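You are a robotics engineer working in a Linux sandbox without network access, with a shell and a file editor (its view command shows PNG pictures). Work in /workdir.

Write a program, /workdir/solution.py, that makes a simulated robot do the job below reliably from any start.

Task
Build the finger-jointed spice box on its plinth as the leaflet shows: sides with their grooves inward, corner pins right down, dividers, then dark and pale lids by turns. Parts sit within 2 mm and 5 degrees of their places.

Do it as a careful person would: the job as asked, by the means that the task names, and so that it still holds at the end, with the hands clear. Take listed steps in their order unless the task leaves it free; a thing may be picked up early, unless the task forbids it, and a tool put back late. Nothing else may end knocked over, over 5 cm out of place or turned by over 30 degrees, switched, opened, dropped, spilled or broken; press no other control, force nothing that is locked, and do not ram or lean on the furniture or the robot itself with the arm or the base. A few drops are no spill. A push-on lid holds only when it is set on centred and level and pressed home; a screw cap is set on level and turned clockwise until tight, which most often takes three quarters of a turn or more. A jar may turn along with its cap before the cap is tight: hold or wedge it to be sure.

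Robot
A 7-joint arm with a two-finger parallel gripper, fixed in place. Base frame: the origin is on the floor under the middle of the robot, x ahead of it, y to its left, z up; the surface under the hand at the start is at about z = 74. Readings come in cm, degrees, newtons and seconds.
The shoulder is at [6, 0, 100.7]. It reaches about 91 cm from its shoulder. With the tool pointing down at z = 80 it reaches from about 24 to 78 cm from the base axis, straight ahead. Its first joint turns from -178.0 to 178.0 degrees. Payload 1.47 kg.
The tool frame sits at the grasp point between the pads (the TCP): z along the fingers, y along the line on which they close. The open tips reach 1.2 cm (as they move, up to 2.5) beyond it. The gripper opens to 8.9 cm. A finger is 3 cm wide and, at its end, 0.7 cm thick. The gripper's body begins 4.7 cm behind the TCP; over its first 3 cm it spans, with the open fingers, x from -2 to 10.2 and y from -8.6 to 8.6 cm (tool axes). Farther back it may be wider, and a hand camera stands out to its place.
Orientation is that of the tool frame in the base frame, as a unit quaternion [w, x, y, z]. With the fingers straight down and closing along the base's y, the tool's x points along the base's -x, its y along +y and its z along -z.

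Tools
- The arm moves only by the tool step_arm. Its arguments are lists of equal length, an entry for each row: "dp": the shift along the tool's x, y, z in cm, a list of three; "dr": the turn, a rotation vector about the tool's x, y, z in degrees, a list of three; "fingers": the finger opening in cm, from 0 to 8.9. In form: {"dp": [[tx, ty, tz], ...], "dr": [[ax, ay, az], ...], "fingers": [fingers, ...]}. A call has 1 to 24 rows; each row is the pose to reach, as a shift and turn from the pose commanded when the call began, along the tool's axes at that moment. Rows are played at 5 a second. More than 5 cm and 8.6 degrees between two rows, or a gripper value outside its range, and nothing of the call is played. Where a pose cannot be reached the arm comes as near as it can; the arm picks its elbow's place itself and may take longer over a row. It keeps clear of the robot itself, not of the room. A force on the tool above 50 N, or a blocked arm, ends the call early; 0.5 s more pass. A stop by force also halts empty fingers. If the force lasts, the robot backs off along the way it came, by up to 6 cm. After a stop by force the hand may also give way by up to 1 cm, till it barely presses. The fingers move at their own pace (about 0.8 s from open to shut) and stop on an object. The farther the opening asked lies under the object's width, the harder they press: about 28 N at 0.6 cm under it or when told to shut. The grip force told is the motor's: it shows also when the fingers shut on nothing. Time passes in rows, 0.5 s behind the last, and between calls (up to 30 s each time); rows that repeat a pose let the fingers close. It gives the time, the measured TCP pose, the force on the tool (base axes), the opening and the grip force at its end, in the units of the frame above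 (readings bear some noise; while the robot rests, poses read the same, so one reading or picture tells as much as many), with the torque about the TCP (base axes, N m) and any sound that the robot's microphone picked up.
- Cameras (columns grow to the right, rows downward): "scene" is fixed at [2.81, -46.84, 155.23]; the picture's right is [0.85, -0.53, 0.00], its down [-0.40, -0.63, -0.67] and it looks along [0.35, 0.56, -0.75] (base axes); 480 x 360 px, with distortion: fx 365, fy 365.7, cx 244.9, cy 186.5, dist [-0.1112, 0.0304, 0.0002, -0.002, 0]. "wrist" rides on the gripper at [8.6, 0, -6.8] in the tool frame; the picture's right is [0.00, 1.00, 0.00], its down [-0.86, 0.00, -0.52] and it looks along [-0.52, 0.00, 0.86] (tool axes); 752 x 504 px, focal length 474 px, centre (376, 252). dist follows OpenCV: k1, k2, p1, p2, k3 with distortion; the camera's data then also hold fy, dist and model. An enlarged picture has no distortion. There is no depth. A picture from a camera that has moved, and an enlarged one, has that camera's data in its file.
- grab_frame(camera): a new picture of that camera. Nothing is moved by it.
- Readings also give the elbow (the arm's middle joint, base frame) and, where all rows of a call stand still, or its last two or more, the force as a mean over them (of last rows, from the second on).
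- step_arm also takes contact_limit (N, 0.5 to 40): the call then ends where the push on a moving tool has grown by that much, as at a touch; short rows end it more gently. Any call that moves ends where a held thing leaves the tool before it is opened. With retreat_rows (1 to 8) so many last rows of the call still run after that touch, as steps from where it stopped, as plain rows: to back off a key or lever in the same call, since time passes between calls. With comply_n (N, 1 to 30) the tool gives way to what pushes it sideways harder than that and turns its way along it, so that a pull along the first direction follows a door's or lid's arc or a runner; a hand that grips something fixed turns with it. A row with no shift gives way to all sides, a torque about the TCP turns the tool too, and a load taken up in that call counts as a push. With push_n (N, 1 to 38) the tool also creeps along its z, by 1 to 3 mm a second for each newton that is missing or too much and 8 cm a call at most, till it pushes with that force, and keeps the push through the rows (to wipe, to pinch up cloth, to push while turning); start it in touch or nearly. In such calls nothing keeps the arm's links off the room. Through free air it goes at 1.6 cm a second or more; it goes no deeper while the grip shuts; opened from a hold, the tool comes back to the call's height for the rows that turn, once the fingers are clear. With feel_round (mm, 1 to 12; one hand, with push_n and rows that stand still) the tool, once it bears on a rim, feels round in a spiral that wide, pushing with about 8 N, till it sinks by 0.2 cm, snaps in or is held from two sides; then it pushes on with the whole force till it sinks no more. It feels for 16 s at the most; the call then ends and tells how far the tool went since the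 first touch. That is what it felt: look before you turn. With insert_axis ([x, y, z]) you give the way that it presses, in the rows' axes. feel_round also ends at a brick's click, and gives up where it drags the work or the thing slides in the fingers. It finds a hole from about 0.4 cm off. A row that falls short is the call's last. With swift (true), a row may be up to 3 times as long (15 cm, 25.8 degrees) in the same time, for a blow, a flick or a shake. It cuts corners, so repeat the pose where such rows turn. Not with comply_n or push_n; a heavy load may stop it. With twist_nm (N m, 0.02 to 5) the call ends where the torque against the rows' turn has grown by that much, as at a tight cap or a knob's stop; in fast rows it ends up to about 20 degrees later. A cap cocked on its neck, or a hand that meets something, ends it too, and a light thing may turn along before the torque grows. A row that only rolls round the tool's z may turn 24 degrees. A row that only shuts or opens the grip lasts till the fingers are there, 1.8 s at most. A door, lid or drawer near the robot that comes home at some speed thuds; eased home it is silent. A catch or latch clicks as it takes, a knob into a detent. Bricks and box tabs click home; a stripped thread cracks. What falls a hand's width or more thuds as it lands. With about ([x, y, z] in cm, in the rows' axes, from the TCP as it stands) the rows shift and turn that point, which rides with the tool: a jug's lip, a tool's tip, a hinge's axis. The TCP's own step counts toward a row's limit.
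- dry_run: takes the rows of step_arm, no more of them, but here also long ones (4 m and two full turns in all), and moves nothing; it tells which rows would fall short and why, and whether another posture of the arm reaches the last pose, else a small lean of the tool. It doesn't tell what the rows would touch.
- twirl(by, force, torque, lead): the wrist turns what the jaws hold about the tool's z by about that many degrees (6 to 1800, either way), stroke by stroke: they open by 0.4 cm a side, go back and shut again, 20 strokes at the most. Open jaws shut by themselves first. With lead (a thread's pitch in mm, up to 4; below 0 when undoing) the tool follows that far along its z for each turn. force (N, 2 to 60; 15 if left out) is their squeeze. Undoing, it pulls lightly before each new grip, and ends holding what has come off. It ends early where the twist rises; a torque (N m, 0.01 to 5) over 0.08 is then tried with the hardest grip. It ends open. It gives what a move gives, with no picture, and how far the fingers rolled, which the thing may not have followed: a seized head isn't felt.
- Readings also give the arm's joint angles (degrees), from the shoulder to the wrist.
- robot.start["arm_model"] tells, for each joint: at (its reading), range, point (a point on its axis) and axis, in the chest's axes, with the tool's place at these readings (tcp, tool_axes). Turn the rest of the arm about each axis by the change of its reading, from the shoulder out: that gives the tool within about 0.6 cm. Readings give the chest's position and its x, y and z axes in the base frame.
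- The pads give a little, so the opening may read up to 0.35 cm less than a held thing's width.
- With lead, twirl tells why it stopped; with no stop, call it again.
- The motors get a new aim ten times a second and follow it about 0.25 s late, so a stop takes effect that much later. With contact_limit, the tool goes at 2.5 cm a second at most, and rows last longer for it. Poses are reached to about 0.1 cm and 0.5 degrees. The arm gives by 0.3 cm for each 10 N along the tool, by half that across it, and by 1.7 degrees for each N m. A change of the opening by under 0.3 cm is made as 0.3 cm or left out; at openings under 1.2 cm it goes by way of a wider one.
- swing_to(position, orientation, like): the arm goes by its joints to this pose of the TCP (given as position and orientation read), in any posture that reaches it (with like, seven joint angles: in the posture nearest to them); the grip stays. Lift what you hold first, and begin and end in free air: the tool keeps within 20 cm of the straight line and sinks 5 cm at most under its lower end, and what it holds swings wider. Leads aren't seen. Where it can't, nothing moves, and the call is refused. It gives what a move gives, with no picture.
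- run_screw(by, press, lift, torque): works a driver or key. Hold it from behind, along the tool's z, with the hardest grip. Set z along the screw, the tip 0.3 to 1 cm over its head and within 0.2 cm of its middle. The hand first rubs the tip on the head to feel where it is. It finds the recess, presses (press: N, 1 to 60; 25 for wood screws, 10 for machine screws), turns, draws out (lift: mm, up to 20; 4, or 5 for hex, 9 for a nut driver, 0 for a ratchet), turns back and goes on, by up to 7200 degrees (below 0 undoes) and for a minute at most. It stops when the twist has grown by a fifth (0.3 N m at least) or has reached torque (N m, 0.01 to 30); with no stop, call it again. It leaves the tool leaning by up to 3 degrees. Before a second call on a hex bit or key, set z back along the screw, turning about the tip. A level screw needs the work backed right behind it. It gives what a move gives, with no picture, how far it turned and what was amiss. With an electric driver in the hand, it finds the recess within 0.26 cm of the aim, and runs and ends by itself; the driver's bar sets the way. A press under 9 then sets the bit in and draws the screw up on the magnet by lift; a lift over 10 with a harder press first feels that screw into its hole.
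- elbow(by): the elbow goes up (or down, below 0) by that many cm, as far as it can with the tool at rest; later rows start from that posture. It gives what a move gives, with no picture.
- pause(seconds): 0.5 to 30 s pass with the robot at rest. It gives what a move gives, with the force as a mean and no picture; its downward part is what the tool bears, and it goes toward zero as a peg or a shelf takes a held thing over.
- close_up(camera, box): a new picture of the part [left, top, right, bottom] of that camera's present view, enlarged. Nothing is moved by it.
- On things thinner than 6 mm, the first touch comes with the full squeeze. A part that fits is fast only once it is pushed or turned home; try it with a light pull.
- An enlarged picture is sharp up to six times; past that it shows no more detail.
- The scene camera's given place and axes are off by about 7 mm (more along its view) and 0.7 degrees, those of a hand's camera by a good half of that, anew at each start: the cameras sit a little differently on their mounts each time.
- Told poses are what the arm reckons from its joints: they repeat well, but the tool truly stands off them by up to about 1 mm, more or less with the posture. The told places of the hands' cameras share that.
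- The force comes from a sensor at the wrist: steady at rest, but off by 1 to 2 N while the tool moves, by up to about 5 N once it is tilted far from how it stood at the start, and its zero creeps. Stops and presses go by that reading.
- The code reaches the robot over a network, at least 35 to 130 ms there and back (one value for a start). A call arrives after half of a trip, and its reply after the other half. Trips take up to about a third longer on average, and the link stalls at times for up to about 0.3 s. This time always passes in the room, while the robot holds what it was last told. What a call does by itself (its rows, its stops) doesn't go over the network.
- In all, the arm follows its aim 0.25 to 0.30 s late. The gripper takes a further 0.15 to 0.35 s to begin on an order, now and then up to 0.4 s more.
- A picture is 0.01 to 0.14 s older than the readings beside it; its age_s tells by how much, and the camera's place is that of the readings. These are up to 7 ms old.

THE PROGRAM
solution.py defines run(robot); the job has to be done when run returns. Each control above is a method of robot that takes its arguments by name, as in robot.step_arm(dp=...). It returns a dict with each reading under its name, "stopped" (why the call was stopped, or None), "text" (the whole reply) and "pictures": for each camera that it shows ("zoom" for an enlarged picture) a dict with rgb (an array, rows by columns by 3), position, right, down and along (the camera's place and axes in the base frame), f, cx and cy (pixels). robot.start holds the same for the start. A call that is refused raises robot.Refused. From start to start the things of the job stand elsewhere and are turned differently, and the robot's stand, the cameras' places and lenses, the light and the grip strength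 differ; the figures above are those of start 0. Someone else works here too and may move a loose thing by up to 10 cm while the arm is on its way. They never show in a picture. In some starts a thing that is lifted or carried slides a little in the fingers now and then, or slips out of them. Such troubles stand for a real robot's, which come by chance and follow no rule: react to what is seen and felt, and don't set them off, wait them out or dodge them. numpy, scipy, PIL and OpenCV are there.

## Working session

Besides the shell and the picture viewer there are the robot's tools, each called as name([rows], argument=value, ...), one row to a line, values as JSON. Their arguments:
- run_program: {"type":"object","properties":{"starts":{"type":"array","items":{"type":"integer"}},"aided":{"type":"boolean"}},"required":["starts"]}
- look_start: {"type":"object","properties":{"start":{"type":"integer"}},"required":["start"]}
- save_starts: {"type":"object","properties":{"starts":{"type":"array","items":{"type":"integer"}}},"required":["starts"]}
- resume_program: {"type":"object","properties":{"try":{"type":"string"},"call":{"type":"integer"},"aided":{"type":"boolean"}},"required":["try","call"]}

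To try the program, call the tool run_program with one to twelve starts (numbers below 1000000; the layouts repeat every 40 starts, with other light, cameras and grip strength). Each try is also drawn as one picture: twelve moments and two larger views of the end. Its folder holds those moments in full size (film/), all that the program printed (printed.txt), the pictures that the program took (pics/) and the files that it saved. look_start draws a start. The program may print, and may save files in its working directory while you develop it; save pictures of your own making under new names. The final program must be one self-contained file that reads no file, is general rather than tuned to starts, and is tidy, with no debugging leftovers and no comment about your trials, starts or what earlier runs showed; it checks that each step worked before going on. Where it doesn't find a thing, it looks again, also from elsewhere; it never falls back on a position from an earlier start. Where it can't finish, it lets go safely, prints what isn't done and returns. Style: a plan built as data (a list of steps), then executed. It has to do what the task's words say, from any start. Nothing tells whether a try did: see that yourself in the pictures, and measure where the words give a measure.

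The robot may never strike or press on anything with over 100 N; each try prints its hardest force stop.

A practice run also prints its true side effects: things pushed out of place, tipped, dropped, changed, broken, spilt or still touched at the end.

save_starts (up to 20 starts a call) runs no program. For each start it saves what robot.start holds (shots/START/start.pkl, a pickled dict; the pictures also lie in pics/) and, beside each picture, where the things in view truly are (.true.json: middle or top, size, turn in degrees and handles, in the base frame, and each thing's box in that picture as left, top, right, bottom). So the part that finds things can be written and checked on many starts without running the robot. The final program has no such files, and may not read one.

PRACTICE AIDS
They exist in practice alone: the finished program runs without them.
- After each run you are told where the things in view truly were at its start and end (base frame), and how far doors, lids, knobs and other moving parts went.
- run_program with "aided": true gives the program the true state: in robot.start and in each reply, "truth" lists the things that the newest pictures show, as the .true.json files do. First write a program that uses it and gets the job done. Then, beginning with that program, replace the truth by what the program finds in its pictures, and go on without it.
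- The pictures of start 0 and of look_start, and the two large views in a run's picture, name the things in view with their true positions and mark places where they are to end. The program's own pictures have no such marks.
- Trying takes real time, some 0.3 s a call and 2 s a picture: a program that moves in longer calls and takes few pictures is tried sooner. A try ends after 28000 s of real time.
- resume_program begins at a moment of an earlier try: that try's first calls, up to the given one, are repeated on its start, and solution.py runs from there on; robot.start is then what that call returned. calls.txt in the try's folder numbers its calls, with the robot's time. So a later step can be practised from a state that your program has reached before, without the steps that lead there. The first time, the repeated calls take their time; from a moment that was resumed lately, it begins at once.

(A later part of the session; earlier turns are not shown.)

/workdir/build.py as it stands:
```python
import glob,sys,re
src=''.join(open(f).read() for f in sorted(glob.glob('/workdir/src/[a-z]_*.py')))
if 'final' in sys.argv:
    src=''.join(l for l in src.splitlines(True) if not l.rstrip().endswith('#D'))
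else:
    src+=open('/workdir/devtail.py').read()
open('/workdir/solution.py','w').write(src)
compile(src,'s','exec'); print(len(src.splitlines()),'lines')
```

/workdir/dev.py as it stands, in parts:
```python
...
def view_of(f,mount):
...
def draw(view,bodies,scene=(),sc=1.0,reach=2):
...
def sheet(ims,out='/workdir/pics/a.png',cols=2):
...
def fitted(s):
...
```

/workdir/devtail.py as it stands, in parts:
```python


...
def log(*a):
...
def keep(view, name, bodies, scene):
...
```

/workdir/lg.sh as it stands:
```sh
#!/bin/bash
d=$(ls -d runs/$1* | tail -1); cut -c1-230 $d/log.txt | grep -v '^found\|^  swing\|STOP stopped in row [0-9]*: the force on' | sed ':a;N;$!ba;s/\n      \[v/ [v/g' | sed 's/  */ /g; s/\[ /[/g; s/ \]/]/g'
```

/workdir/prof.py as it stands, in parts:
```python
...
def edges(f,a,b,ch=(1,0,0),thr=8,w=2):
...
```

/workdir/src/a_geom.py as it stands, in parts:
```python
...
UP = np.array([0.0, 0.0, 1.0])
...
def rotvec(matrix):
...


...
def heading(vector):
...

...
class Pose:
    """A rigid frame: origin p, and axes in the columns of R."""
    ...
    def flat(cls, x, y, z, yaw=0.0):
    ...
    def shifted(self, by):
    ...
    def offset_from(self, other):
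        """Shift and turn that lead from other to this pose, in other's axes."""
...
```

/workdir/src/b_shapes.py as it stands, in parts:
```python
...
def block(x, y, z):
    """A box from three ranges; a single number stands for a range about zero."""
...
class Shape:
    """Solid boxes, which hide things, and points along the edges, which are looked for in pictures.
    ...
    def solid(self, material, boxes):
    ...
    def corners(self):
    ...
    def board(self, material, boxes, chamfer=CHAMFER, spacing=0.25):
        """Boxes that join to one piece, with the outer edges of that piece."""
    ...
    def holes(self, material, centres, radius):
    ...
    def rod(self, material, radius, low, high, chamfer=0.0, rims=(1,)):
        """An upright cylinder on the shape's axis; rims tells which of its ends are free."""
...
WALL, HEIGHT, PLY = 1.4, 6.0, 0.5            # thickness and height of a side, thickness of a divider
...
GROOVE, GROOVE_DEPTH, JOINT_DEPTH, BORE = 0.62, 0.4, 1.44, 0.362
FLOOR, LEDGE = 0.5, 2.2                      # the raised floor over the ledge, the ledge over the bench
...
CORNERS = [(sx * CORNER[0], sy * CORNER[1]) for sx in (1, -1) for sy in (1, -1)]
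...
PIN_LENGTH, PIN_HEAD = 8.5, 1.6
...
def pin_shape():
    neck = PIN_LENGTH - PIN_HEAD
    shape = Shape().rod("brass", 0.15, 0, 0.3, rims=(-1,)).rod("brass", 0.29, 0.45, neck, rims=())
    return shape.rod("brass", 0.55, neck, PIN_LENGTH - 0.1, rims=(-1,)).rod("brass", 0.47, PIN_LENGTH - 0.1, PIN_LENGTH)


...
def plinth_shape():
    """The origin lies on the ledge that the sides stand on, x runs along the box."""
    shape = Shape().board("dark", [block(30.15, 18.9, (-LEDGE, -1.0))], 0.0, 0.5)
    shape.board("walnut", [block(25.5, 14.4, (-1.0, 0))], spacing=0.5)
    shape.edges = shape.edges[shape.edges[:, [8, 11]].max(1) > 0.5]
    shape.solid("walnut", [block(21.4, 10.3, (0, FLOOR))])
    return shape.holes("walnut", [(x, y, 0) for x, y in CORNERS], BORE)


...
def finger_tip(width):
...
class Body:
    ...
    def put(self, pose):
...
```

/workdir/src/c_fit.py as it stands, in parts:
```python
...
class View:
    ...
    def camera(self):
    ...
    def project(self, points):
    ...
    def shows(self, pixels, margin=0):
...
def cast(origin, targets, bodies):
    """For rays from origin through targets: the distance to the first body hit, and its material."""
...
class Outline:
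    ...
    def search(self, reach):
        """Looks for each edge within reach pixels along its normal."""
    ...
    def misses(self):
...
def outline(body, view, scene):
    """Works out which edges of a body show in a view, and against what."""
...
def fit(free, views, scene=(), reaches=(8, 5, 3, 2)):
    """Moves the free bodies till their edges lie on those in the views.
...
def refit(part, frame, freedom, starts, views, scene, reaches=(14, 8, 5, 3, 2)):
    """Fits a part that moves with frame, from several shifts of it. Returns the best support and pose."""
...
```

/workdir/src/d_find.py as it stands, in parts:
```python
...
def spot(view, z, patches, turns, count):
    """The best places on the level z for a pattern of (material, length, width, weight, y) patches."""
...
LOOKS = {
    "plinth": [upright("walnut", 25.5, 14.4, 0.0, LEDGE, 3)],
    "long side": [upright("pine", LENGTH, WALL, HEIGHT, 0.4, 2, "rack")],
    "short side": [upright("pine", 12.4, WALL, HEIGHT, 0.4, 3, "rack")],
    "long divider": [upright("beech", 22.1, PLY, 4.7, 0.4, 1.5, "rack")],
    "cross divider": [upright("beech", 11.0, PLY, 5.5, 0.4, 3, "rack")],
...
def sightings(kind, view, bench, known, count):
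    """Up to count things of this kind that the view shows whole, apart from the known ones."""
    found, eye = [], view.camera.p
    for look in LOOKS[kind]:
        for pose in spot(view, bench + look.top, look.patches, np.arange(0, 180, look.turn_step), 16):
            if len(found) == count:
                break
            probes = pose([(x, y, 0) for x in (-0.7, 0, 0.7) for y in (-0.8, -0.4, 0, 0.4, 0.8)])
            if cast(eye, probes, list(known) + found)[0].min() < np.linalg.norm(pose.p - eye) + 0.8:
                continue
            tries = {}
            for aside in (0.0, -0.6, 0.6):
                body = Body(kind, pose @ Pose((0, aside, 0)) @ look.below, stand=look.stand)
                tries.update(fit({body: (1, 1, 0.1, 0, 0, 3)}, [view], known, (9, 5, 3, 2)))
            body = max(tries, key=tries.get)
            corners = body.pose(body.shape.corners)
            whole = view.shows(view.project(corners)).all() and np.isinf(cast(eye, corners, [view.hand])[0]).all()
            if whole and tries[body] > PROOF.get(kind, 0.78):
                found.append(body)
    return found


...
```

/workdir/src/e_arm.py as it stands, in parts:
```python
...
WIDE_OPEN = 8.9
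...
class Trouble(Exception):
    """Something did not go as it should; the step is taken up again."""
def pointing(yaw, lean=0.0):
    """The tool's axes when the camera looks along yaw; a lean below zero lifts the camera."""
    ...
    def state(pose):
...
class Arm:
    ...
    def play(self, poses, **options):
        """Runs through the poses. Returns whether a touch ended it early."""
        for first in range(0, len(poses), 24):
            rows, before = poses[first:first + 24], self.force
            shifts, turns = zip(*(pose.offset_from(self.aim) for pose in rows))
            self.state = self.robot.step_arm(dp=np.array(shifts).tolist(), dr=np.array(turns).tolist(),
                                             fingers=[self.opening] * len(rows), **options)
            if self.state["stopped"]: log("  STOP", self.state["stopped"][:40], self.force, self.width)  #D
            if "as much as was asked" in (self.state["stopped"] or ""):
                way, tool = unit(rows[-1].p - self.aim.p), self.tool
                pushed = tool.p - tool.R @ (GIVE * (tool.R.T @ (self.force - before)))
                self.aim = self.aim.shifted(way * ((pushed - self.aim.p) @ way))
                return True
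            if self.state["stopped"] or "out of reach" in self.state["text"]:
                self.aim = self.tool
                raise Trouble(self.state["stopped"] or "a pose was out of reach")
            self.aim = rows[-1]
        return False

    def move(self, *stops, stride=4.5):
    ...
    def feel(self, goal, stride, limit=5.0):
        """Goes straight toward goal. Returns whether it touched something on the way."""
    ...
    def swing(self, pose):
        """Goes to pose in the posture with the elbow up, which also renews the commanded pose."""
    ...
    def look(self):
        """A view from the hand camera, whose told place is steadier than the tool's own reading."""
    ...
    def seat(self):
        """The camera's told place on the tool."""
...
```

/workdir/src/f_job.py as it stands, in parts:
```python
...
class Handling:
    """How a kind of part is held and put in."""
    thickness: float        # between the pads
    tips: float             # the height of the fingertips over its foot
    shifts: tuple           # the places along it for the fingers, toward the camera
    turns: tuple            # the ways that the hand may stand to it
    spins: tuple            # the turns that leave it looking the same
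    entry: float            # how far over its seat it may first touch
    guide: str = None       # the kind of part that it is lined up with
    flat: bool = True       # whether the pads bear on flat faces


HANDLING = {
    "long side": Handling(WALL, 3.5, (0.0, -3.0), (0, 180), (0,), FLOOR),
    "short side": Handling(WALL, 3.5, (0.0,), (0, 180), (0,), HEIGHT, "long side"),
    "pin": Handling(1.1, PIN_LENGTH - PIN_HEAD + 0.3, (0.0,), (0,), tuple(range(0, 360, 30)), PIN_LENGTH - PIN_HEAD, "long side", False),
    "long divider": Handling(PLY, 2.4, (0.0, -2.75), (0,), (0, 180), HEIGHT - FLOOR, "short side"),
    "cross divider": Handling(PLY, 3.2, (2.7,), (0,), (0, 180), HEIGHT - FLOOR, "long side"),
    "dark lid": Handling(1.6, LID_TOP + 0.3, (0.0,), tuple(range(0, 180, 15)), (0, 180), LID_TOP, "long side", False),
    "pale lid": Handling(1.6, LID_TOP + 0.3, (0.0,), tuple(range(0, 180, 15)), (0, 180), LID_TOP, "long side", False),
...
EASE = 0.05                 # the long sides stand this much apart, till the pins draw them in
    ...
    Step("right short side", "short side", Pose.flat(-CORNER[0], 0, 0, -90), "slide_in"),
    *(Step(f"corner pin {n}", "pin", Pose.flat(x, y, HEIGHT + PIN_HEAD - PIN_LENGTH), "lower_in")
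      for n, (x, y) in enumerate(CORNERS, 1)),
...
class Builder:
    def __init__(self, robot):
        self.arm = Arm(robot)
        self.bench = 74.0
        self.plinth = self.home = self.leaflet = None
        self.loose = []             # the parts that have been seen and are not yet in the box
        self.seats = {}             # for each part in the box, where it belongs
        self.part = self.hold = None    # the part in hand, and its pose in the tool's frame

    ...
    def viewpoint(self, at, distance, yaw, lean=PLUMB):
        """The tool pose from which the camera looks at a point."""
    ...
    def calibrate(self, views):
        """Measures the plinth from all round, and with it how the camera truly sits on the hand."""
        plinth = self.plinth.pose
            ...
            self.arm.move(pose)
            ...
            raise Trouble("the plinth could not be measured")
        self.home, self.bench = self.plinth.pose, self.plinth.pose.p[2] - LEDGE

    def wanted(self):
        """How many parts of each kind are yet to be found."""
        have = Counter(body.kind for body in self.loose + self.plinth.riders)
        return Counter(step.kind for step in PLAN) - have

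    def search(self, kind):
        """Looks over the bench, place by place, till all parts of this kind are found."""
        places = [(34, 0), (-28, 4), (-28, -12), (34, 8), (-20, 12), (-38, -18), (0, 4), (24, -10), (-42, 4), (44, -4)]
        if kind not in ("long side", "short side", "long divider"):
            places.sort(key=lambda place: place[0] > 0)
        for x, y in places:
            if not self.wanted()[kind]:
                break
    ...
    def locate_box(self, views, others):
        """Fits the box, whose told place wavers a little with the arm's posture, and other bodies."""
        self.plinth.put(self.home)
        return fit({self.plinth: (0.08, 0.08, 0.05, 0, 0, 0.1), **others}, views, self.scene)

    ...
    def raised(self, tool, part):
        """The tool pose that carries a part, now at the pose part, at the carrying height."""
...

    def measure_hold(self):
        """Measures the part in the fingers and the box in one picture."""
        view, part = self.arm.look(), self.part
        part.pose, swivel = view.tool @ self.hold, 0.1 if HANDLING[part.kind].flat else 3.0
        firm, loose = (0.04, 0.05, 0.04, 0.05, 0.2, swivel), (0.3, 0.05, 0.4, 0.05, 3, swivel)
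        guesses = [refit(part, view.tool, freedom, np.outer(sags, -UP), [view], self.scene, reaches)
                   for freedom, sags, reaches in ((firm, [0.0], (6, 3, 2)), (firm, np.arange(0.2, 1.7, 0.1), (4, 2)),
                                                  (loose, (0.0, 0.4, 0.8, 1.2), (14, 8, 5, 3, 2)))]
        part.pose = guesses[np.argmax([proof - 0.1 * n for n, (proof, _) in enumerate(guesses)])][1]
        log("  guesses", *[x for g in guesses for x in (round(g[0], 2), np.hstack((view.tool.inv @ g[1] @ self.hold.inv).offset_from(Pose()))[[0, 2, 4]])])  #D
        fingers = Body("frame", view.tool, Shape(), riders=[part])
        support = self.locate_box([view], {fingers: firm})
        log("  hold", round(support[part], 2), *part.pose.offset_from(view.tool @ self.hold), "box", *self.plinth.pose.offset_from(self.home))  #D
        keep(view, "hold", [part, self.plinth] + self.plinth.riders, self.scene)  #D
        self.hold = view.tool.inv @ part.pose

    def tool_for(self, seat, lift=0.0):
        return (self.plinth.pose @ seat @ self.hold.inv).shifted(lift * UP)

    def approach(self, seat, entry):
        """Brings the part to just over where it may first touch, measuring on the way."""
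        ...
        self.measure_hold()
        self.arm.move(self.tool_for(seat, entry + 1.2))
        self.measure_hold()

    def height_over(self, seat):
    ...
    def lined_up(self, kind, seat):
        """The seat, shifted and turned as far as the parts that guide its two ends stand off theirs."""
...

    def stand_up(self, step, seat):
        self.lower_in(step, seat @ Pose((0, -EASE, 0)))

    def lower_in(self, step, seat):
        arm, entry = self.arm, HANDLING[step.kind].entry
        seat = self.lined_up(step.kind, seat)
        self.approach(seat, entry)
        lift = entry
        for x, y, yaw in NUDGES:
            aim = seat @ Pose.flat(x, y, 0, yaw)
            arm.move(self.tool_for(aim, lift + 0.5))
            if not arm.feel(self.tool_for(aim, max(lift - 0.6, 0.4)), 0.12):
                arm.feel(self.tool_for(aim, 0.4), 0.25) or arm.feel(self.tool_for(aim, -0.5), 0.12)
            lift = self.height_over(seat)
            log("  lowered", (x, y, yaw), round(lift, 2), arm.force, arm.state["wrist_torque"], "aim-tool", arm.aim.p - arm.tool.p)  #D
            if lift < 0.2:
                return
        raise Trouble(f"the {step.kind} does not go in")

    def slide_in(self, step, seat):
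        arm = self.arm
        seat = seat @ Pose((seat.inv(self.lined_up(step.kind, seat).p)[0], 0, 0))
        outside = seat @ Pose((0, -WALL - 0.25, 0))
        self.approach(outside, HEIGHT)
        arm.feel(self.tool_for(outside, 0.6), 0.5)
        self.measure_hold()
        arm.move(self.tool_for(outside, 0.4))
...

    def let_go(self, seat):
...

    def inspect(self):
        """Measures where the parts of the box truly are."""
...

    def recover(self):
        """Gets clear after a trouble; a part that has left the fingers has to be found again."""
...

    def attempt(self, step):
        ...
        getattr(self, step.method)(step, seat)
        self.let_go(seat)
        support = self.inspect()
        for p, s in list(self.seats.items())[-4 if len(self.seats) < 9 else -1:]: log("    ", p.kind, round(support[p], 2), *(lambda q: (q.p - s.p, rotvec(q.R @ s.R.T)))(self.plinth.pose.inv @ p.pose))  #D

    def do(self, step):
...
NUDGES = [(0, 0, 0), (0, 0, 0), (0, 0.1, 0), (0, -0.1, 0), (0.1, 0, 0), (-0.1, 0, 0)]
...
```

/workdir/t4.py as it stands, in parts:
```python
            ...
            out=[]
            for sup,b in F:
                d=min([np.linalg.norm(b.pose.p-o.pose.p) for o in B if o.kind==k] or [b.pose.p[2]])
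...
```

View /workdir/pics/a.png

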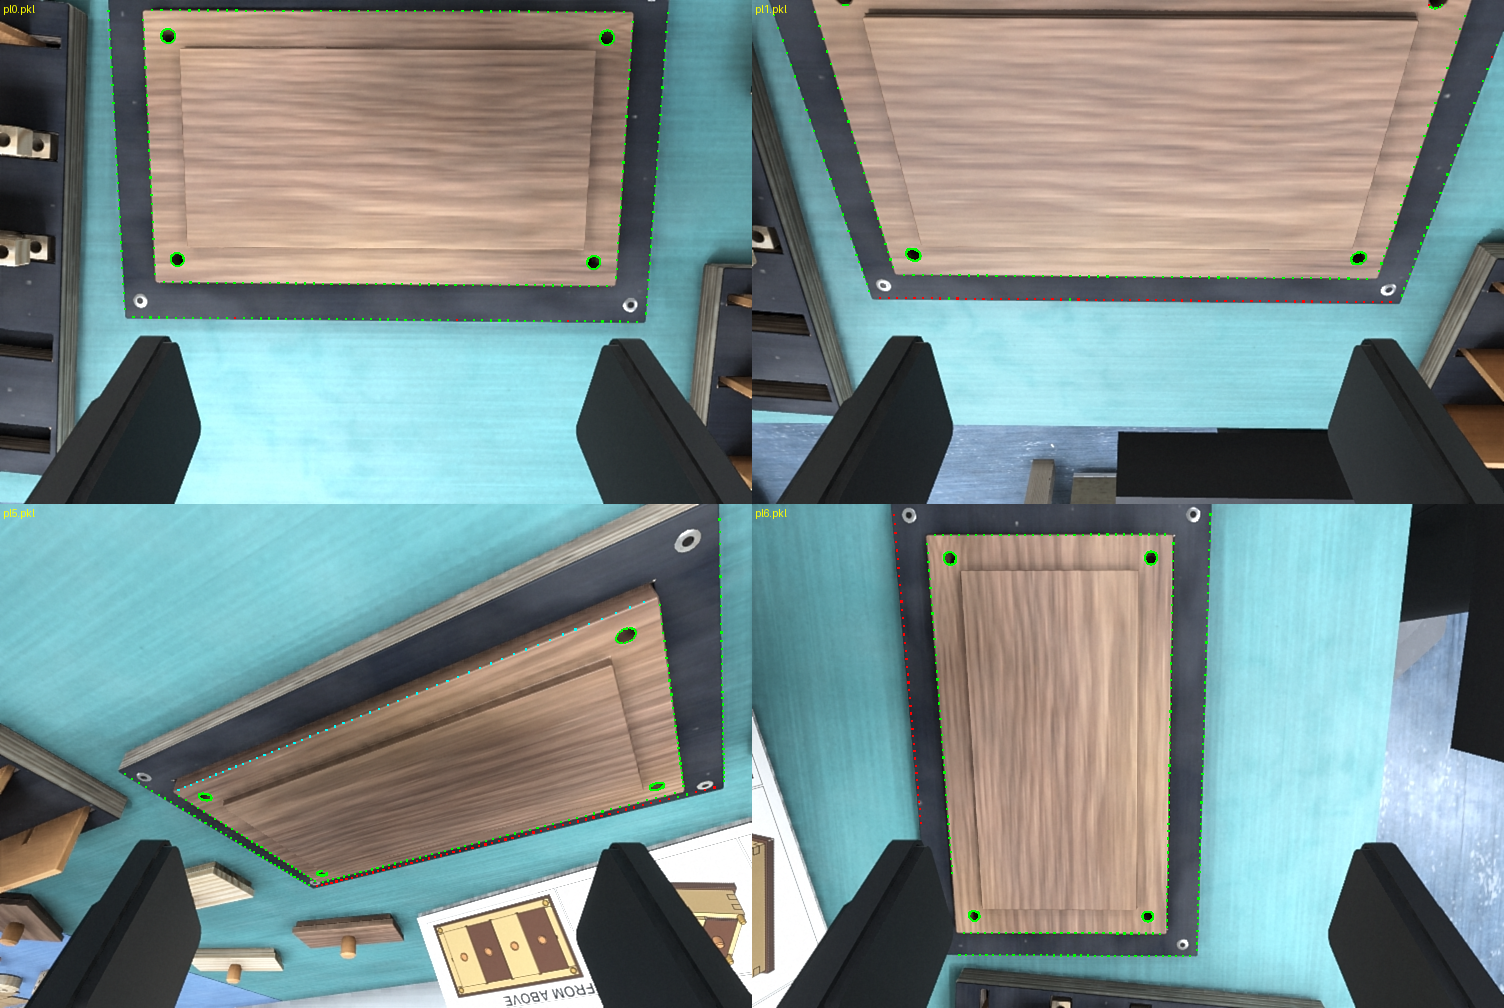

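```bash
cd /workdir && cat > t8.py <<'E'
from dev import *
mount=Body('mount',Pose(),Shape())
V=[view_of(f'runs/006_start1/pl{i}.pkl',mount) for i in range(9)]
def ps_(L,W,z,ch):
    shape = Shape().board("dark", [block(L, W, (-LEDGE, z))], ch, 0.5)
    shape.board("walnut", [block(25.5, 14.4, (z, 0))], spacing=0.5)
    shape.edges = shape.edges[shape.edges[:, [8, 11]].max(1) > 0.5]
    shape.solid("walnut", [block(21.4, 10.3, (0, FLOOR))])
    return shape.holes("walnut", [(x, y, 0) for x, y in CORNERS], BORE)
for L,W,z,ch in ((30.15,19.08,-1,0),(30.3,19.2,-1.2,0),(30.3,19.2,-1.0,.08),(30.3,19.2,-1.1,0.05),(30.1,19.0,-.9,0),(30.3,19.2,-1.2,.05),(30.5,19.4,-1.4,0)):
    pl=Body('plinth',Pose.flat(46.8,20.3,76.24,89.8),ps_(L,W,z,ch)); mount.pose=Pose()
    s=fit({pl:(1,1,1,0,0,2),mount:(.3,.3,.3,.4,.4,.4)},V,reaches=(16,10,6,4,3,2,2))
    acc={}
    for v in V:
        b=Body('plinth',pl.pose,pl.shape); fit({b:(1,1,0.01,0,0,2)},[v],reaches=(3,2,2)); l=outline(b,v,[]); l.search(3)
        d=np.linalg.norm(b.pose(l.local)-v.camera.p,axis=1); m=l.misses()*d/v.f
        for p,mm,f,w in zip(l.local,m,l.found,l.weight):
            if f and p[2]<-.5: acc.setdefault('end' if abs(p[0])>L/2-.15 else 'long',[]).append(mm)
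    print(L,W,z,ch,round(s[pl],3),[(k,np.median(a).round(3),np.std(a).round(3)) for k,a in sorted(acc.items())])
E
python3 t8.py
```

```text
30.15 19.08 -1 0 0.977 [('end', np.float64(0.004), np.float64(0.029)), ('long', np.float64(0.002), np.float64(0.046))]
30.3 19.2 -1.2 0 0.876 [('end', np.float64(0.055), np.float64(0.072)), ('long', np.float64(0.012), np.float64(0.085))]
30.3 19.2 -1.0 0.08 0.968 [('end', np.float64(-0.011), np.float64(0.051)), ('long', np.float64(-0.012), np.float64(0.068))]
30.3 19.2 -1.1 0.05 0.934 [('end', np.float64(0.021), np.float64(0.059)), ('long', np.float64(0.002), np.float64(0.081))]
30.1 19.0 -0.9 0 0.988 [('end', np.float64(-0.026), np.float64(0.019)), ('long', np.float64(0.006), np.float64(0.021))]
30.3 19.2 -1.2 0.05 0.839 [('end', np.float64(0.098), np.float64(0.077)), ('long', np.float64(0.028), np.float64(0.094))]
30.5 19.4 -1.4 0 0.772 [('end', np.float64(0.086), np.float64(0.107)), ('long', np.float64(-0.005), np.float64(0.13))]
```

```bash
cd /workdir && sed -i 's/^for L,W,z,ch in .*/for L,W,z,ch in ((30.05,19.0,-.9,0),(30.0,18.95,-.85,0),(29.95,18.9,-.8,0),(29.9,18.8,-.75,0),(30.1,19.0,-.8,0.05),(30.1,19.0,-.85,0.03)):/' t8.py && python3 t8.py
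```

```text
30.05 19.0 -0.9 0 0.987 [('end', np.float64(-0.006), np.float64(0.014)), ('long', np.float64(0.005), np.float64(0.021))]
30.0 18.95 -0.85 0 0.987 [('end', np.float64(-0.012), np.float64(0.024)), ('long', np.float64(0.01), np.float64(0.014))]
29.95 18.9 -0.8 0 0.987 [('end', np.float64(-0.019), np.float64(0.026)), ('long', np.float64(0.015), np.float64(0.017))]
29.9 18.8 -0.75 0 0.983 [('end', np.float64(-0.026), np.float64(0.034)), ('long', np.float64(0.049), np.float64(0.035))]
30.1 19.0 -0.8 0.05 0.982 [('end', np.float64(-0.057), np.float64(0.033)), ('long', np.float64(-0.006), np.float64(0.015))]
30.1 19.0 -0.85 0.03 0.988 [('end', np.float64(-0.038), np.float64(0.029)), ('long', np.float64(0.002), np.float64(0.018))]
```

```bash
cd /workdir && python3 - <<'E'
import re
p='src/b_shapes.py'; s=open(p).read()
s=s.replace('block(30.15, 18.9, (-LEDGE, -1.0))','block(30.03, 18.98, (-LEDGE, -0.88))').replace('block(25.5, 14.4, (-1.0, 0))','block(25.5, 14.4, (-0.88, 0))')
s=s.replace('''    shape = Shape().rod("brass", 0.15, 0, 0.3, rims=(-1,)).rod("brass", 0.29, 0.45, neck, rims=())
    return shape.rod("brass", 0.55, neck, PIN_LENGTH - 0.1, rims=(-1,)).rod("brass", 0.47, PIN_LENGTH - 0.1, PIN_LENGTH)''',
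'''    shape = Shape().rod("brass", 0.11, 0, 0.3, rims=(-1,)).rod("brass", 0.285, 0.45, neck, rims=())
    return shape.rod("brass", 0.55, neck, PIN_LENGTH - 0.12, rims=(-1,)).rod("brass", 0.43, PIN_LENGTH - 0.12, PIN_LENGTH)''')
open(p,'w').write(s)
E
python3 t7.py; sed -i 's/for sup,b in F:/for b in F:/; s/out.append(f.{sup:.2f}\/{d:.2f}.)/out.append(f"{d:.2f}")/' t4.py; python3 t4.py 2 11 15 16 23 30 | awk '{k=$1; $1=""; a[k]=a[k] " |" $0} END{for(k in a) print k, a[k]}'
```

```text
34 0.88 [-0.02  -0.023  0.006  0.046] 0.71 [-0.115 -0.025 -0.296  0.563] 0.91 [-0.075 -0.024 -0.107 -0.459]
35 0.88 [-0.038 -0.019 -0.001  0.159] 0.67 [ 0.028 -0.02  -1.301 -0.09 ] 0.91 [-0.089 -0.02  -0.099 -0.253]
41 0.67 [-0.016 -0.021 -0.02   0.145] 0.43 [ 0.039  0.017 -1.108 -0.122] 0.71 [-0.158 -0.013 -0.289 -0.967]
42 0.63 [-0.047  0.004 -0.01   0.258] 0.63 [ 0.025 -0.009 -1.324 -0.031] 0.75 [-0.187 -0.008 -0.271 -0.884]
48 0.91 [-0.01  -0.019 -0.021  0.095] 0.71 [-0.129 -0.023 -0.287  0.58 ] 0.92 [-0.058 -0.02  -0.116 -0.268]
49 0.73 [ 0.013 -0.015 -0.019 -0.022] 0.6 [-0.134 -0.025 -1.599  0.153] 0.83 [ 0.514 -0.011 -0.194 -5.234]
57 0.84 [-0.009 -0.003  0.011 -0.018] 0.7 [-0.126 -0.005 -0.287  0.579] 0.86 [-0.089 -0.003 -0.151 -0.444]
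58 0.89 [-0.017 -0.006 -0.     0.079] 0.58 [ 0.078 -0.006 -1.304 -0.384] 0.9 [-0.079 -0.008 -0.123 -0.252]
2  | mid plinth 1.9 | mid long side 2.5 | rack long side 1.1 0.04 0.01 | rack short side 1.8 0.01 0.09 | rack long divider 1.0 0.01 | right cross divider 1.1 0.06 0.03 0.02 | right pin 0.2 0.09 0.07 0.10 | right dark lid 0.8 0.04 0.08 | right pale lid 0.8 0.05 0.04
11  | mid plinth 2.4 | mid long side 3.1 | rack long side 1.2 0.02 0.01 | rack short side 1.9 0.00 0.01 | rack long divider 1.0 0.01 | right cross divider 0.8 0.03 0.04 0.04 | right pin 0.1 0.06 0.11 0.03 | right dark lid 1.0 0.05 | right pale lid 1.1 0.06
15  | mid plinth 1.7 | mid long side 3.1 | rack long side 1.4 0.01 0.00 | rack short side 1.5 0.00 0.01 | rack long divider 0.8 0.02 | right cross divider 0.9 0.03 0.02 0.03 | right pin 0.2 4.79 0.14 0.02 0.13 | right dark lid 1.1 0.04 | right pale lid 1.1 0.06
16  | mid plinth 0.6 76.22 | mid long side 2.3 | rack long side 0.9 0.08 0.02 | rack short side 1.2 0.04 0.10 | rack long divider 0.8 0.02 | right cross divider 0.8 0.01 0.01 0.06 | right pin 0.2 0.07 0.09 0.12 0.07 | right dark lid 0.6 0.04 0.10 | right pale lid 0.6 0.12
23  | mid plinth 1.8 | mid long side 2.3 | rack long side 0.9 0.02 0.01 | rack short side 1.4 0.00 0.05 | rack long divider 0.7 0.00 | right cross divider 0.8 0.02 0.01 0.02 | right pin 0.1 0.09 0.03 0.08 0.08 | right dark lid 0.5 0.11 0.04 | right pale lid 0.5 0.03 0.10
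30  | mid plinth 1.7 | mid long side 2.2 | rack long side 0.8 0.03 0.02 | rack short side 1.5 0.01 0.05 | rack long divider 0.9 0.03 | right cross divider 0.8 0.01 0.02 0.03 | right pin 0.1 0.08 0.10 0.10 0.06 | right dark lid 0.7 0.06 0.02 | right pale lid 0.7 0.05 0.03
```

```bash
cd /workdir && cat > t9.py <<'E'
from dev import *
ims=[]
for s in (2,11,15,16,23,30):
    mount,B=fitted(s)
    v=view_of(f'runs/008_start{s}/mid.pkl',mount); look=LOOKS['plinth'][0]
    for pose in spot(v, 74 + look.top, look.patches, np.arange(0, 180, look.turn_step), 1):
        b=Body('plinth',pose@look.below); r=fit({b:(1,1,.1,0,0,3)},[v],(),(9,5,3,2))[b]
        c=b.pose(b.shape.corners)
        print(s,round(r,2),v.shows(v.project(c)).all(), np.isinf(cast(v.camera.p,c,[v.hand])[0]).all())
        ims.append(draw(v,[b],sc=.7))
sheet(ims,cols=3)
E
python3 t9.py
```

```text
2 0.9 True False
11 0.92 True False
15 0.93 True False
16 0.9 True True
23 0.99 True False
30 0.92 True False
```

View /workdir/pics/a.png

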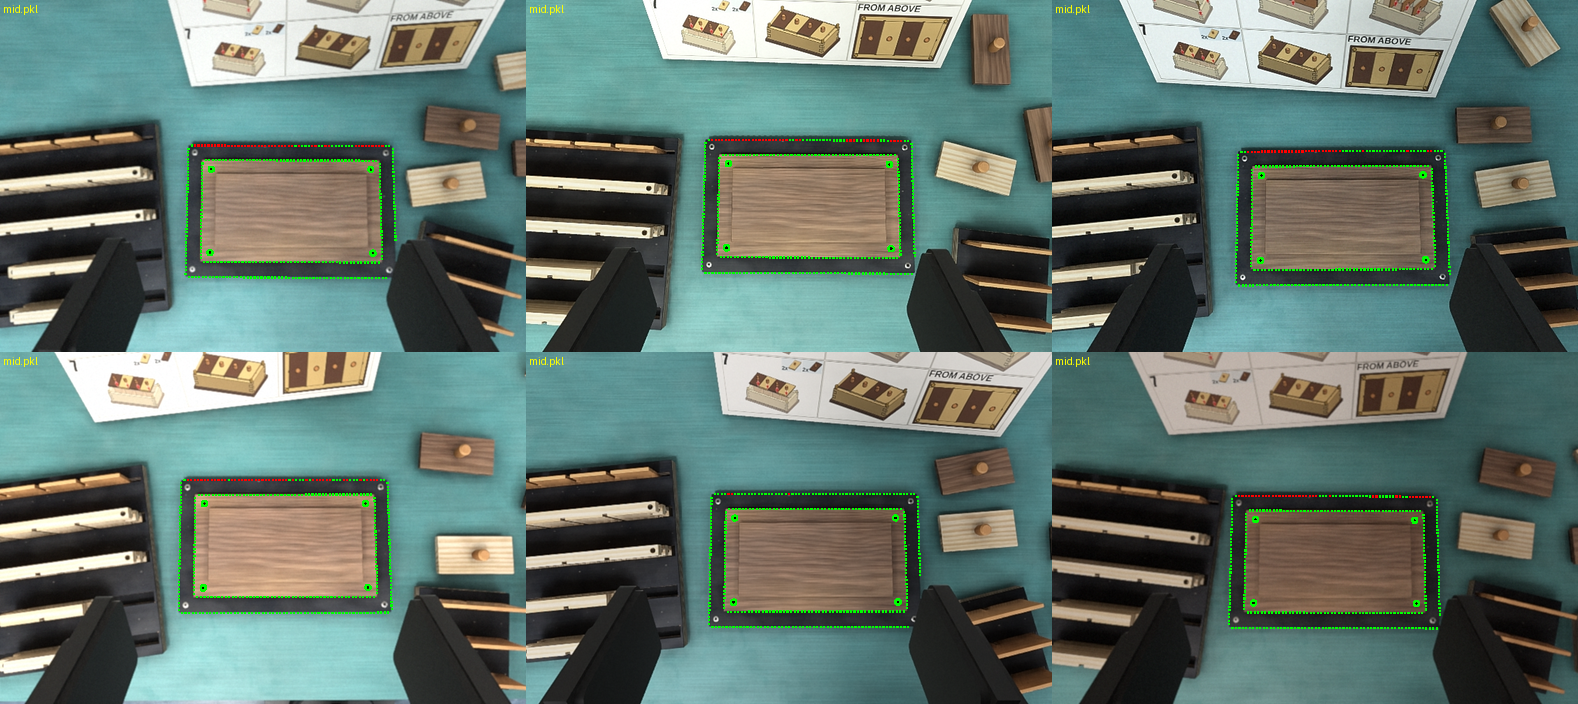

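```bash
cd /workdir && python3 - <<'E'
p='src/d_find.py'; s=open(p).read()
s=s.replace("corners = body.pose(body.shape.corners)","corners = body.pose(body.shape.corners * (0.85, 0.85, 1))")
open(p,'w').write(s)
p='src/e_arm.py'; s=open(p).read()
s=s.replace('''            if self.state["stopped"]: log(''','''            if "sound" in self.state["text"] or "heard" in self.state["text"]: log("  SOUND", self.state["text"][-200:])  #D
            if self.state["stopped"]: log(''')
open(p,'w').write(s)

p='src/f_job.py'; s=open(p).read()
s=s.replace('''HEIGHT + PIN_HEAD - PIN_LENGTH), "lower_in")''','''HEIGHT + PIN_HEAD - PIN_LENGTH), "pin_in")''')
s=s.replace('''        self.plinth = self.home = self.leaflet = None
''','''        self.plinth = self.leaflet = None
        self.home = self.datum = None   # the plinth's pose, and what it reads as from straight above
''')
s=s.replace('''        self.home, self.bench = self.plinth.pose, self.plinth.pose.p[2] - LEDGE
''','''        self.home, self.bench = self.plinth.pose, self.plinth.pose.p[2] - LEDGE
        fit({self.plinth: (0.2, 0.2, 0.2, 0, 0, 0.3)}, [self.view_from_above()], (), (5, 3, 2, 2))
        self.datum = self.plinth.pose
        log("datum", *self.datum.offset_from(self.home))  #D

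    def view_from_above(self):
        """A view of the box that is always taken in the same posture."""
        pose = self.viewpoint(self.home((0, 1.5, HEIGHT)), 25, self.home.yaw + 90)
        self.arm.opening = WIDE_OPEN
        self.arm.move(pose)
        self.arm.swing(pose)
        self.arm.move(pose)
        return self.arm.look()
''')
s=s.replace("**others}, views, self.scene)","**others}, views, self.scene, (5, 3, 2))")
a=s.index("    def measure_hold(self):"); b=s.index("    def tool_for(")
s=s[:a]+'''    def measure_hold(self):
        """Measures the part in the fingers and the box in one picture."""
        view, part = self.arm.look(), self.part
        part.pose, handling = view.tool @ self.hold, HANDLING[part.kind]
        pads = Pose.flat(*view.tool((0, 0, 1.5)), heading(view.tool.R[:, 1]) - 90)
        firm = (0.04, 0.05, 0.04, 0.05, handling.nod, handling.swivel)
        loose = (0.3, 0.05, 0.4, 0.05, 3, handling.swivel)
        guesses = [refit(part, pads, freedom, np.outer(sags, -UP), [view], self.scene, reaches)
                   for freedom, sags, reaches in ((firm, [0.0], (6, 3, 2)), (firm, np.arange(0.2, 1.7, 0.1), (4, 2)),
                                                  (loose, (0.0, 0.4, 0.8, 1.2), (14, 8, 5, 3, 2)))]
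        part.pose = guesses[np.argmax([proof - doubt for doubt, (proof, _) in zip((0, 0.15, 0.25), guesses)])][1]
        log("  guesses", *[x for g in guesses for x in (round(g[0], 2), np.hstack((pads.inv @ g[1] @ (view.tool @ self.hold).inv @ pads).offset_from(Pose()))[[0, 2, 4]])])  #D
        support = self.locate_box([view], {Body("frame", pads, Shape(), riders=[part]): firm})
        log("  hold", round(support[part], 2), *part.pose.offset_from(view.tool @ self.hold), "box", *self.plinth.pose.offset_from(self.home))  #D
        keep(view, "hold", [part, self.plinth] + self.plinth.riders, self.scene)  #D
        self.hold = view.tool.inv @ part.pose

'''+s[b:]
s=s.replace("self.arm.move(self.tool_for(seat, entry + 1.2))","self.arm.move(self.tool_for(seat, entry + 1.8))")
a=s.index("    def stand_up(self"); b=s.index("    def slide_in(")
s=s[:a]+'''    def stand_up(self, step, seat):
        self.lower_in(step, seat @ Pose((0, -EASE, 0)))

    def pin_in(self, step, seat):
        """The pin enters the sides where they stand, and draws them over the plinth's hole."""
        self.lower_in(step, seat, draw=True)

    def lower_in(self, step, seat, draw=False):
        arm, entry = self.arm, HANDLING[step.kind].entry
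        mouth = self.lined_up(step.kind, seat)
        self.approach(mouth, entry)
        lift = entry
        for x, y, yaw in NUDGES:
            top, foot = (pose @ Pose.flat(x, y, 0, yaw) for pose in (mouth, seat if draw else mouth))
            arm.move(self.tool_for(top, lift + 0.5))
            legs = ((top, max(lift - 0.6, 0.4), 0.12), (foot, min(1.2, max(lift - 0.6, 0.4)), 0.25), (foot, -0.5, 0.12))
            touched = any(arm.feel(self.tool_for(pose, z), stride, 12.0 if draw else 5.0) for pose, z, stride in legs)
            lift = self.height_over(seat)
            log("  lowered", (x, y, yaw), touched, round(lift, 2), arm.force, arm.state["wrist_torque"], "aim-tool", arm.aim.p - arm.tool.p)  #D
            if not touched:
                break
            if lift < 0.2:
                return
        raise Trouble(f"the {step.kind} does not go in")

'''+s[b:]
a=s.index("    def inspect(self):"); b=s.index("    def recover(")
s=s[:a]+'''    def press(self, part):
        """Presses a part home with the shut fingers. Returns how far it then stands over its seat."""
        arm, axes = self.arm, pointing(self.home.yaw + 90)
        tool = Pose((self.home @ self.seats[part])(part.shape.corners[-1] * UP) - finger_tip(0) * axes[:, 2], axes)
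        arm.opening = 0.0
        arm.move(self.raised(tool, part.pose), tool.shifted(1.5 * UP))
        touched = arm.feel(tool.shifted(-1.0 * UP), 0.12, 15.0)
        height = arm.aim.p[2] - tool.p[2]
        log("  pressed", touched, height, arm.tool.p[2] - tool.p[2], arm.force)  #D
        arm.move(self.raised(tool, part.pose))
        return height

    def inspect(self):
        """Measures where the parts of the box truly are."""
        view, newest = self.view_from_above(), self.plinth.riders[-1]
        self.plinth.put(self.datum)
        newest.pose = refit(newest, newest.pose, (0.5, 0.5, 0, 0, 0, 2), [np.zeros(3)], [view], self.scene, (8, 5, 3, 2))[1]
        support = fit({part: (0.1, 0.1, 0, 0, 0, 0.3) for part in self.plinth.riders}, [view], self.scene, (4, 3, 2))
        keep(view, "inspect", [self.plinth] + self.plinth.riders, self.scene)  #D
        return support

'''+s[b:]
s=s.replace('''        self.let_go(seat)
        support''','''        self.let_go(seat)
        if not step.kind.endswith("side"):
            self.press(self.plinth.riders[-1])
        support''')
s=s.replace('''    flat: bool = True       # whether the pads bear on flat faces
''','''    nod: float = 0.2        # how far it may be off about the closing line when it is held
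    swivel: float = 0.1     # the same, about the upright
''')
s=s.replace('PIN_LENGTH - PIN_HEAD, "long side", False)','PIN_LENGTH - PIN_HEAD, "long side", nod=0.4)').replace('LID_TOP, "long side", False)','LID_TOP, "long side", swivel=3.0)')
s=s.replace("list(self.seats.items())[-4 if len(self.seats) < 9 else -1:]: log(\"    \", p.kind, round(support[p], 2), *(lambda q: (q.p - s.p, rotvec(q.R @ s.R.T)))(self.plinth.pose.inv @ p.pose))  #D",
 "[list(self.seats.items())[i] for i in sorted({*range(min(4, len(self.seats)) if len(self.seats) < 9 else 0), len(self.seats) - 1})]: log(\"    \", p.kind, round(support[p], 2), *(lambda q: ((q.p - s.p)[:2], rotvec(q.R @ s.R.T)[2]))(self.plinth.pose.inv @ p.pose))  #D")
open(p,'w').write(s)
E
python3 build.py
```

```text
1167 lines
```

run_program(starts=[1])

```text
start 1: the program ran to its end; ended at 298 s after 170 calls; force stops 0; side effects: spice pin0 is still touched; picture: runs/013_start1/film.png
truly, at the start (base frame, cm): long finger-jointed side middle [42.5, 51.5, 77.4], turned 84.0 degrees; short finger-jointed side middle [31.2, 52.6, 77.4], turned 84.0 degrees; long finger-jointed side middle [48.2, 50.9, 77.4], turned 84.0 degrees; short finger-jointed side middle [36.9, 52.0, 77.4], turned 84.0 degrees; long divider middle [53.7, 50.4, 76.7], turned -96.0 degrees; cross divider middle [29.1, -4.9, 77.1], turned -91.0 degrees; cross divider middle [33.9, -4.9, 77.1], turned -91.0 degrees; cross divider middle [38.7, -5.0, 77.1], turned -91.0 degrees; brass corner pin middle [34.4, -16.5, 78.8], turned -91.0 degrees; brass corner pin middle [39.2, -16.6, 78.8], turned -91.0 degrees; brass corner pin middle [34.3, -21.3, 78.8], turned -91.0 degrees; brass corner pin middle [39.1, -21.4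, 78.8], turned -91.0 degrees; walnut bay lid middle [68.6, 1.0, 75.6], turned -105.0 degrees; pine bay lid middle [52.5, -5.7, 75.6], turned -93.0 degrees; walnut bay lid middle [49.1, -26.1, 75.6], turned 138.0 degrees; pine bay lid middle [70.7, -17.0, 75.6], turned -118.0 degrees
truly, at the end (base frame, cm): long finger-jointed side middle [52.8, 20.3, 79.3], turned 90.0 degrees; short finger-jointed side middle [46.9, 31.8, 79.3], turned -180.0 degrees; long finger-jointed side middle [40.8, 20.3, 79.3], turned -90.0 degrees; short finger-jointed side middle [46.8, 8.8, 79.3], turned 0.0 degrees; long divider middle [53.7, 50.4, 76.7], turned -96.0 degrees; cross divider middle [29.1, -4.9, 77.1], turned -91.0 degrees; cross divider middle [33.9, -4.9, 77.1], turned -91.0 degrees; cross divider middle [38.7, -5.0, 77.1], turned -91.0 degrees; brass corner pin middle [40.9, 31.8, 91.0], turned -29.0 degrees; brass corner pin middle [39.2, -16.6, 78.8], turned -91.0 degrees; brass corner pin middle [34.3, -21.3, 78.8], turned -91.0 degrees; brass corner pin middle [39.1, -21.4, 78.8], turned -91.0 degrees; walnut bay lid middle [68.6, 1.0, 75.6], turned -105.0 degrees; pine bay lid middle [52.5, -5.7, 75.6], turned -93.0 degrees; walnut bay lid middle [49.1, -26.1, 75.6], turned 138.0 degrees; pine bay lid middle [70.7, -17.0, 75.6], turned -118.0 degrees
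corner pin 1: the pin does not go in
corner pin 1: the pin does not go in
corner pin 1: the pin does not go in
not done: corner pin 1
```

```bash
cd /workdir && ./lg.sh 013 | head -120
```

```text
calibrated [46.81 20.3 76.18] [0. -0. 90.06] [-0.26 0.29 0.57] [-0.11 -0.32 -0.34] dict_values([np.float64(0.9802604688079377)])
datum [-0.02 -0.01 -0.01] [0. -0. -0.02]
leaflet [10.91 -18.05 -2.18] [-0. 0. 7.64]
== far long side 33.8
choice 0.5 [42.53 51.49 74.35] [0. 0. 6.05] [180. -0. 0.] bearings 210 247
 sight 0.98 [0.05 0. 0.] [0.09 -0.16 -0.01] [v001]
 sight 0.96 [0.01 0.01 0.02] [0.01 -0.07 0.01] [v002]
 gripped 1.4 27.6 [0.4 0.1 0.1] [v003]
 guesses 0.96 [-0.02 -0.03 -0.06] 0.86 [-0.01 -0.1 0.18] 0.97 [-0.02 -0.03 -0.09]
 hold 0.96 [0.01 0.02 -0.03] [-0.01 0.08 -0.02] box [0.03 0.01 -0.01] [-0. -0. 0.02] [v004]
 guesses 0.96 [-0. 0.01 0.] 0.84 [0.02 -0.09 0.24] 0.96 [0. -0. 0.08]
 hold 0.96 [0. -0. 0.01] [-0. 0. 0.] box [-0.01 0.04 -0.02] [0. 0. 0.02] [v005]
 lowered (0, 0, 0) True 0.07 [-0.2 -0.2 0.3] [0.08, 0.0, 0.01] aim-tool [-0.05 0.02 -0.03] [v006]
 long side 0.96 [0. -0.15] 0.001
== near long side 85.1
choice 0.8 [48.25 50.94 74.35] [0. 0. 6.05] [180. -0. 0.] bearings 214 60
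 sight 1.0 [0.03 0.03 0.] [0.06 -0.04 -0.] [v007]
 sight 0.98 [0.04 0. 0.01] [0.03 -0.15 -0.03] [v008]
 gripped 1.4 27.9 [-0.4 -0.2 1.7] [v009]
 guesses 0.67 [0. -0. 0.] 0.42 [0. -0.19 -0.] 0.62 [0.12 -0.08 -0.97]
 hold 0.67 [-0. 0.01 -0.] [0. -0. 0.01] box [-0.01 0. 0.01] [-0. -0. -0.] [v010]
 guesses 0.93 [0.01 -0. -0.01] 0.69 [-0.01 -0.1 0.22] 0.93 [0.01 -0. -0.03]
 hold 0.93 [-0.01 0. -0.] [0. 0.02 -0.] box [0.01 0. 0.02] [-0. -0. -0.02] [v011]
 lowered (0, 0, 0) True 0.03 [-0.2 0. 0.4] [-0.19, 0.01, -0.03] aim-tool [-0.02 0. -0.03] [v012]
 long side 0.96 [-0.03 -0.14] -0.012
 long side 0.94 [0.06 0.04] 0.147
== left short side 124.3
choice 4.1 [31.24 52.57 74.43] [0. 0. 6.05] [180. -0. 0.] bearings 200 322
 sight 0.94 [0.06 0.04 -0.02] [0.07 -0.1 0.06] [v013]
 sight 0.97 [0.01 0.01 -0.03] [0.07 -0.04 -0.01] [v014]
 gripped 1.4 27.8 [0. 0.1 0.4] [v015]
 lined up [0.07 -0.06 0.] [-0.14 0.03 0.]
 guesses 0.87 [-0. -0.05 -0.2] 0.9 [0.02 -0.15 -0.05] 0.89 [0. -0.05 -0.35]
 hold 0.87 [-0.02 -0.01 -0.05] [0.01 0.28 0.04] box [-0.02 -0.03 -0.03] [-0. 0. -0.01] [v016]
 guesses 0.92 [0. 0. -0.05] 0.95 [0.03 -0.13 0.14] 0.92 [-0. 0. -0.08]
 hold 0.92 [-0.01 -0. 0.] [0.01 0.07 0.01] box [-0.02 -0.04 -0.01] [-0. 0. 0.03] [v017]
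 guesses 0.87 [0. 0. 0.02] 0.93 [0.03 -0.13 0.18] 0.87 [0. 0. 0.03]
 hold 0.87 [0. 0. 0.] [0. -0.03 -0.03] box [-0.03 -0.07 -0.09] [-0. 0. 0.02] [v018]
 ledge True 0.16 [0. 0.1 0.5] aim-tool [0.03 -0.01 -0.02]
 rest [-0.2 0.1 0.4] 0.157
 slid False [-0.3 0.3 -0.2] [-0.04 0.01 0.15] [v019]
 long side 0.97 [-0.01 -0.16] -0.085
 long side 0.93 [0.05 0.03] 0.041
 short side 0.97 [0.04 -0.15] -0.229
== right short side 171.7
choice 0.2 [36.89 52.04 74.39] [0. 0. 6.05] [180. -0. 0.] bearings 205 168
 sight 0.99 [0.05 0.04 -0.01] [0.09 -0.11 0.01] [v020]
 sight 0.98 [-0.01 -0.02 -0.02] [0.04 -0.02 -0.01] [v021]
 gripped 1.4 28.0 [-0.3 0. 0.5] [v022]
 lined up [0.14 -0.01 0.] [-0.02 0.05 0.]
 guesses 0.88 [0. 0. -0.09] 0.68 [0.03 -0.17 -0.01] 0.88 [0. 0.01 -0.25]
 hold 0.88 [-0.01 0.03 0.01] [-0.01 0.16 -0.06] box [0.01 -0. -0.] [-0. -0. -0.07] [v023]
 guesses 0.86 [-0. 0.01 -0.05] 0.76 [0.02 -0.16 0.02] 0.86 [-0.01 0.03 -0.14]
 hold 0.85 [-0. 0. 0.02] [-0.01 0.09 -0.02] box [0.03 -0.01 0.01] [-0. -0. -0.08] [v024]
 guesses 0.83 [-0. -0.01 -0.04] 0.67 [0.04 -0.29 -0.01] 0.83 [0. -0.03 0.01]
 hold 0.83 [-0. 0. -0.02] [-0.01 0.03 -0.04] box [0.04 0.02 0.03] [-0. -0. -0.05] [v025]
 ledge True 0.08 [0. 0. 0.6] aim-tool [-0.05 0.01 -0.03]
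 rest [-0.2 0. 0.4] 0.077
 slid False [-0.5 -0.2 0.3] [-0.03 -0.02 0.08] [v026]
 long side 0.98 [-0. -0.15] -0.064
 long side 0.97 [0.04 0.03] 0.025
 short side 0.97 [0.03 -0.14] -0.264
 short side 0.99 [-0.05 0.01] -0.074
== corner pin 1 215.1
choice 0.1 [34.36 -16.43 74.58] [0. 0. 9.75] [173.87 -46.59 0.] bearings 180 168
 sight 0.9 [0.05 -0.07 -0.] [-0.01 0.04 0.] [v027]
 sight 0.96 [0.01 0.02 -0.01] [0.04 0.02 -0.] [v028]
 gripped 1.08 27.7 [-0.1 0. 0.1] [v029]
 lined up [0.01 0.05 0.] [0.01 0.05 0.]
 guesses 0.9 [-0. -0.01 -0.08] 0.73 [0.02 -0.2 -0.5] 0.92 [0.12 -0.12 0.4]
 hold 0.9 [-0.01 0.01 -0.01] [0.03 0.08 -0.] box [-0. -0.05 -0.] [-0. -0. 0.02] [v030]
 guesses 0.93 [-0. -0. 0.11] 0.73 [0.02 -0.19 -0.33] 0.94 [0.13 -0.12 0.65]
 hold 0.93 [0.02 -0.01 -0.01] [-0.07 -0.12 0.] box [-0.01 -0.06 0.01] [0. 0. -0.] [v031]
 lowered (0, 0, 0) False 0.04 [-1.4 -2.6 9.9] [-0.13, 0.01, 0.01] aim-tool [-0.14 -0.03 -0.54]
TROUBLE the pin does not go in
 lined up [0.01 0.05 0.] [0.01 0.05 0.]
 guesses 0.91 [0. 0.01 0.32] 0.72 [0.02 -0.19 -0.16] 0.94 [0.15 -0.12 0.95]
 hold 0.92 [0.05 -0.02 0.01] [-0.18 -0.32 0.] box [0.07 -0.04 0.02] [0. 0. -0.14] [v032]
 guesses 0.93 [0. -0. 0.11] 0.73 [0.01 -0.2 -0.4] 0.93 [0.16 -0.13 0.74]
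 hold 0.94 [0.01 -0.01 -0.] [-0.07 -0.11 0.] box [0.03 -0.03 0.05] [0. 0. -0.19] [v033]
 lowered (0, 0, 0) False -0.01 [-2. -2.7 10.2] [-0.07, 0.06, 0.0] aim-tool [-0.12 -0.02 -0.49]
TROUBLE the pin does not go in
 lined up [0.01 0.05 0.] [0.01 0.05 0.]
 guesses 0.94 [0.01 -0. -0.19] 0.72 [0.03 -0.19 -0.59] 0.95 [0.14 -0.11 0.31]
 hold 0.93 [-0.03 0.02 -0.] [0.11 0.18 -0.] box [0.05 0.01 0.04] [-0. 0. -0.3] [v034]
 guesses 0.93 [-0.01 0.01 0.33] 0.73 [0. -0.2 -0.08] 0.95 [0.15 -0.12 1.14]
 hold 0.94 [0.06 -0.04 0.01] [-0.24 -0.41 0.] box [0.03 0.02 0.03] [0. 0. -0.34] [v035]
 lowered (0, 0, 0) False 0.03 [-1.5 -1.5 9.6] [-0.07, 0.04, 0.0] aim-tool [-0.12 -0.01 -0.53]
TROUBLE the pin does not go in
```

```bash
cd /workdir && python3 - <<'E'
p='src/f_job.py'; s=open(p).read()
s=s.replace("(foot, -0.5, 0.12))","(foot, -1.2, 0.12))").replace("tool.shifted(-1.0 * UP), 0.12, 15.0","tool.shifted(-1.2 * UP), 0.12, 12.0")
open(p,'w').write(s)
E
python3 build.py
```

```text
1167 lines
```

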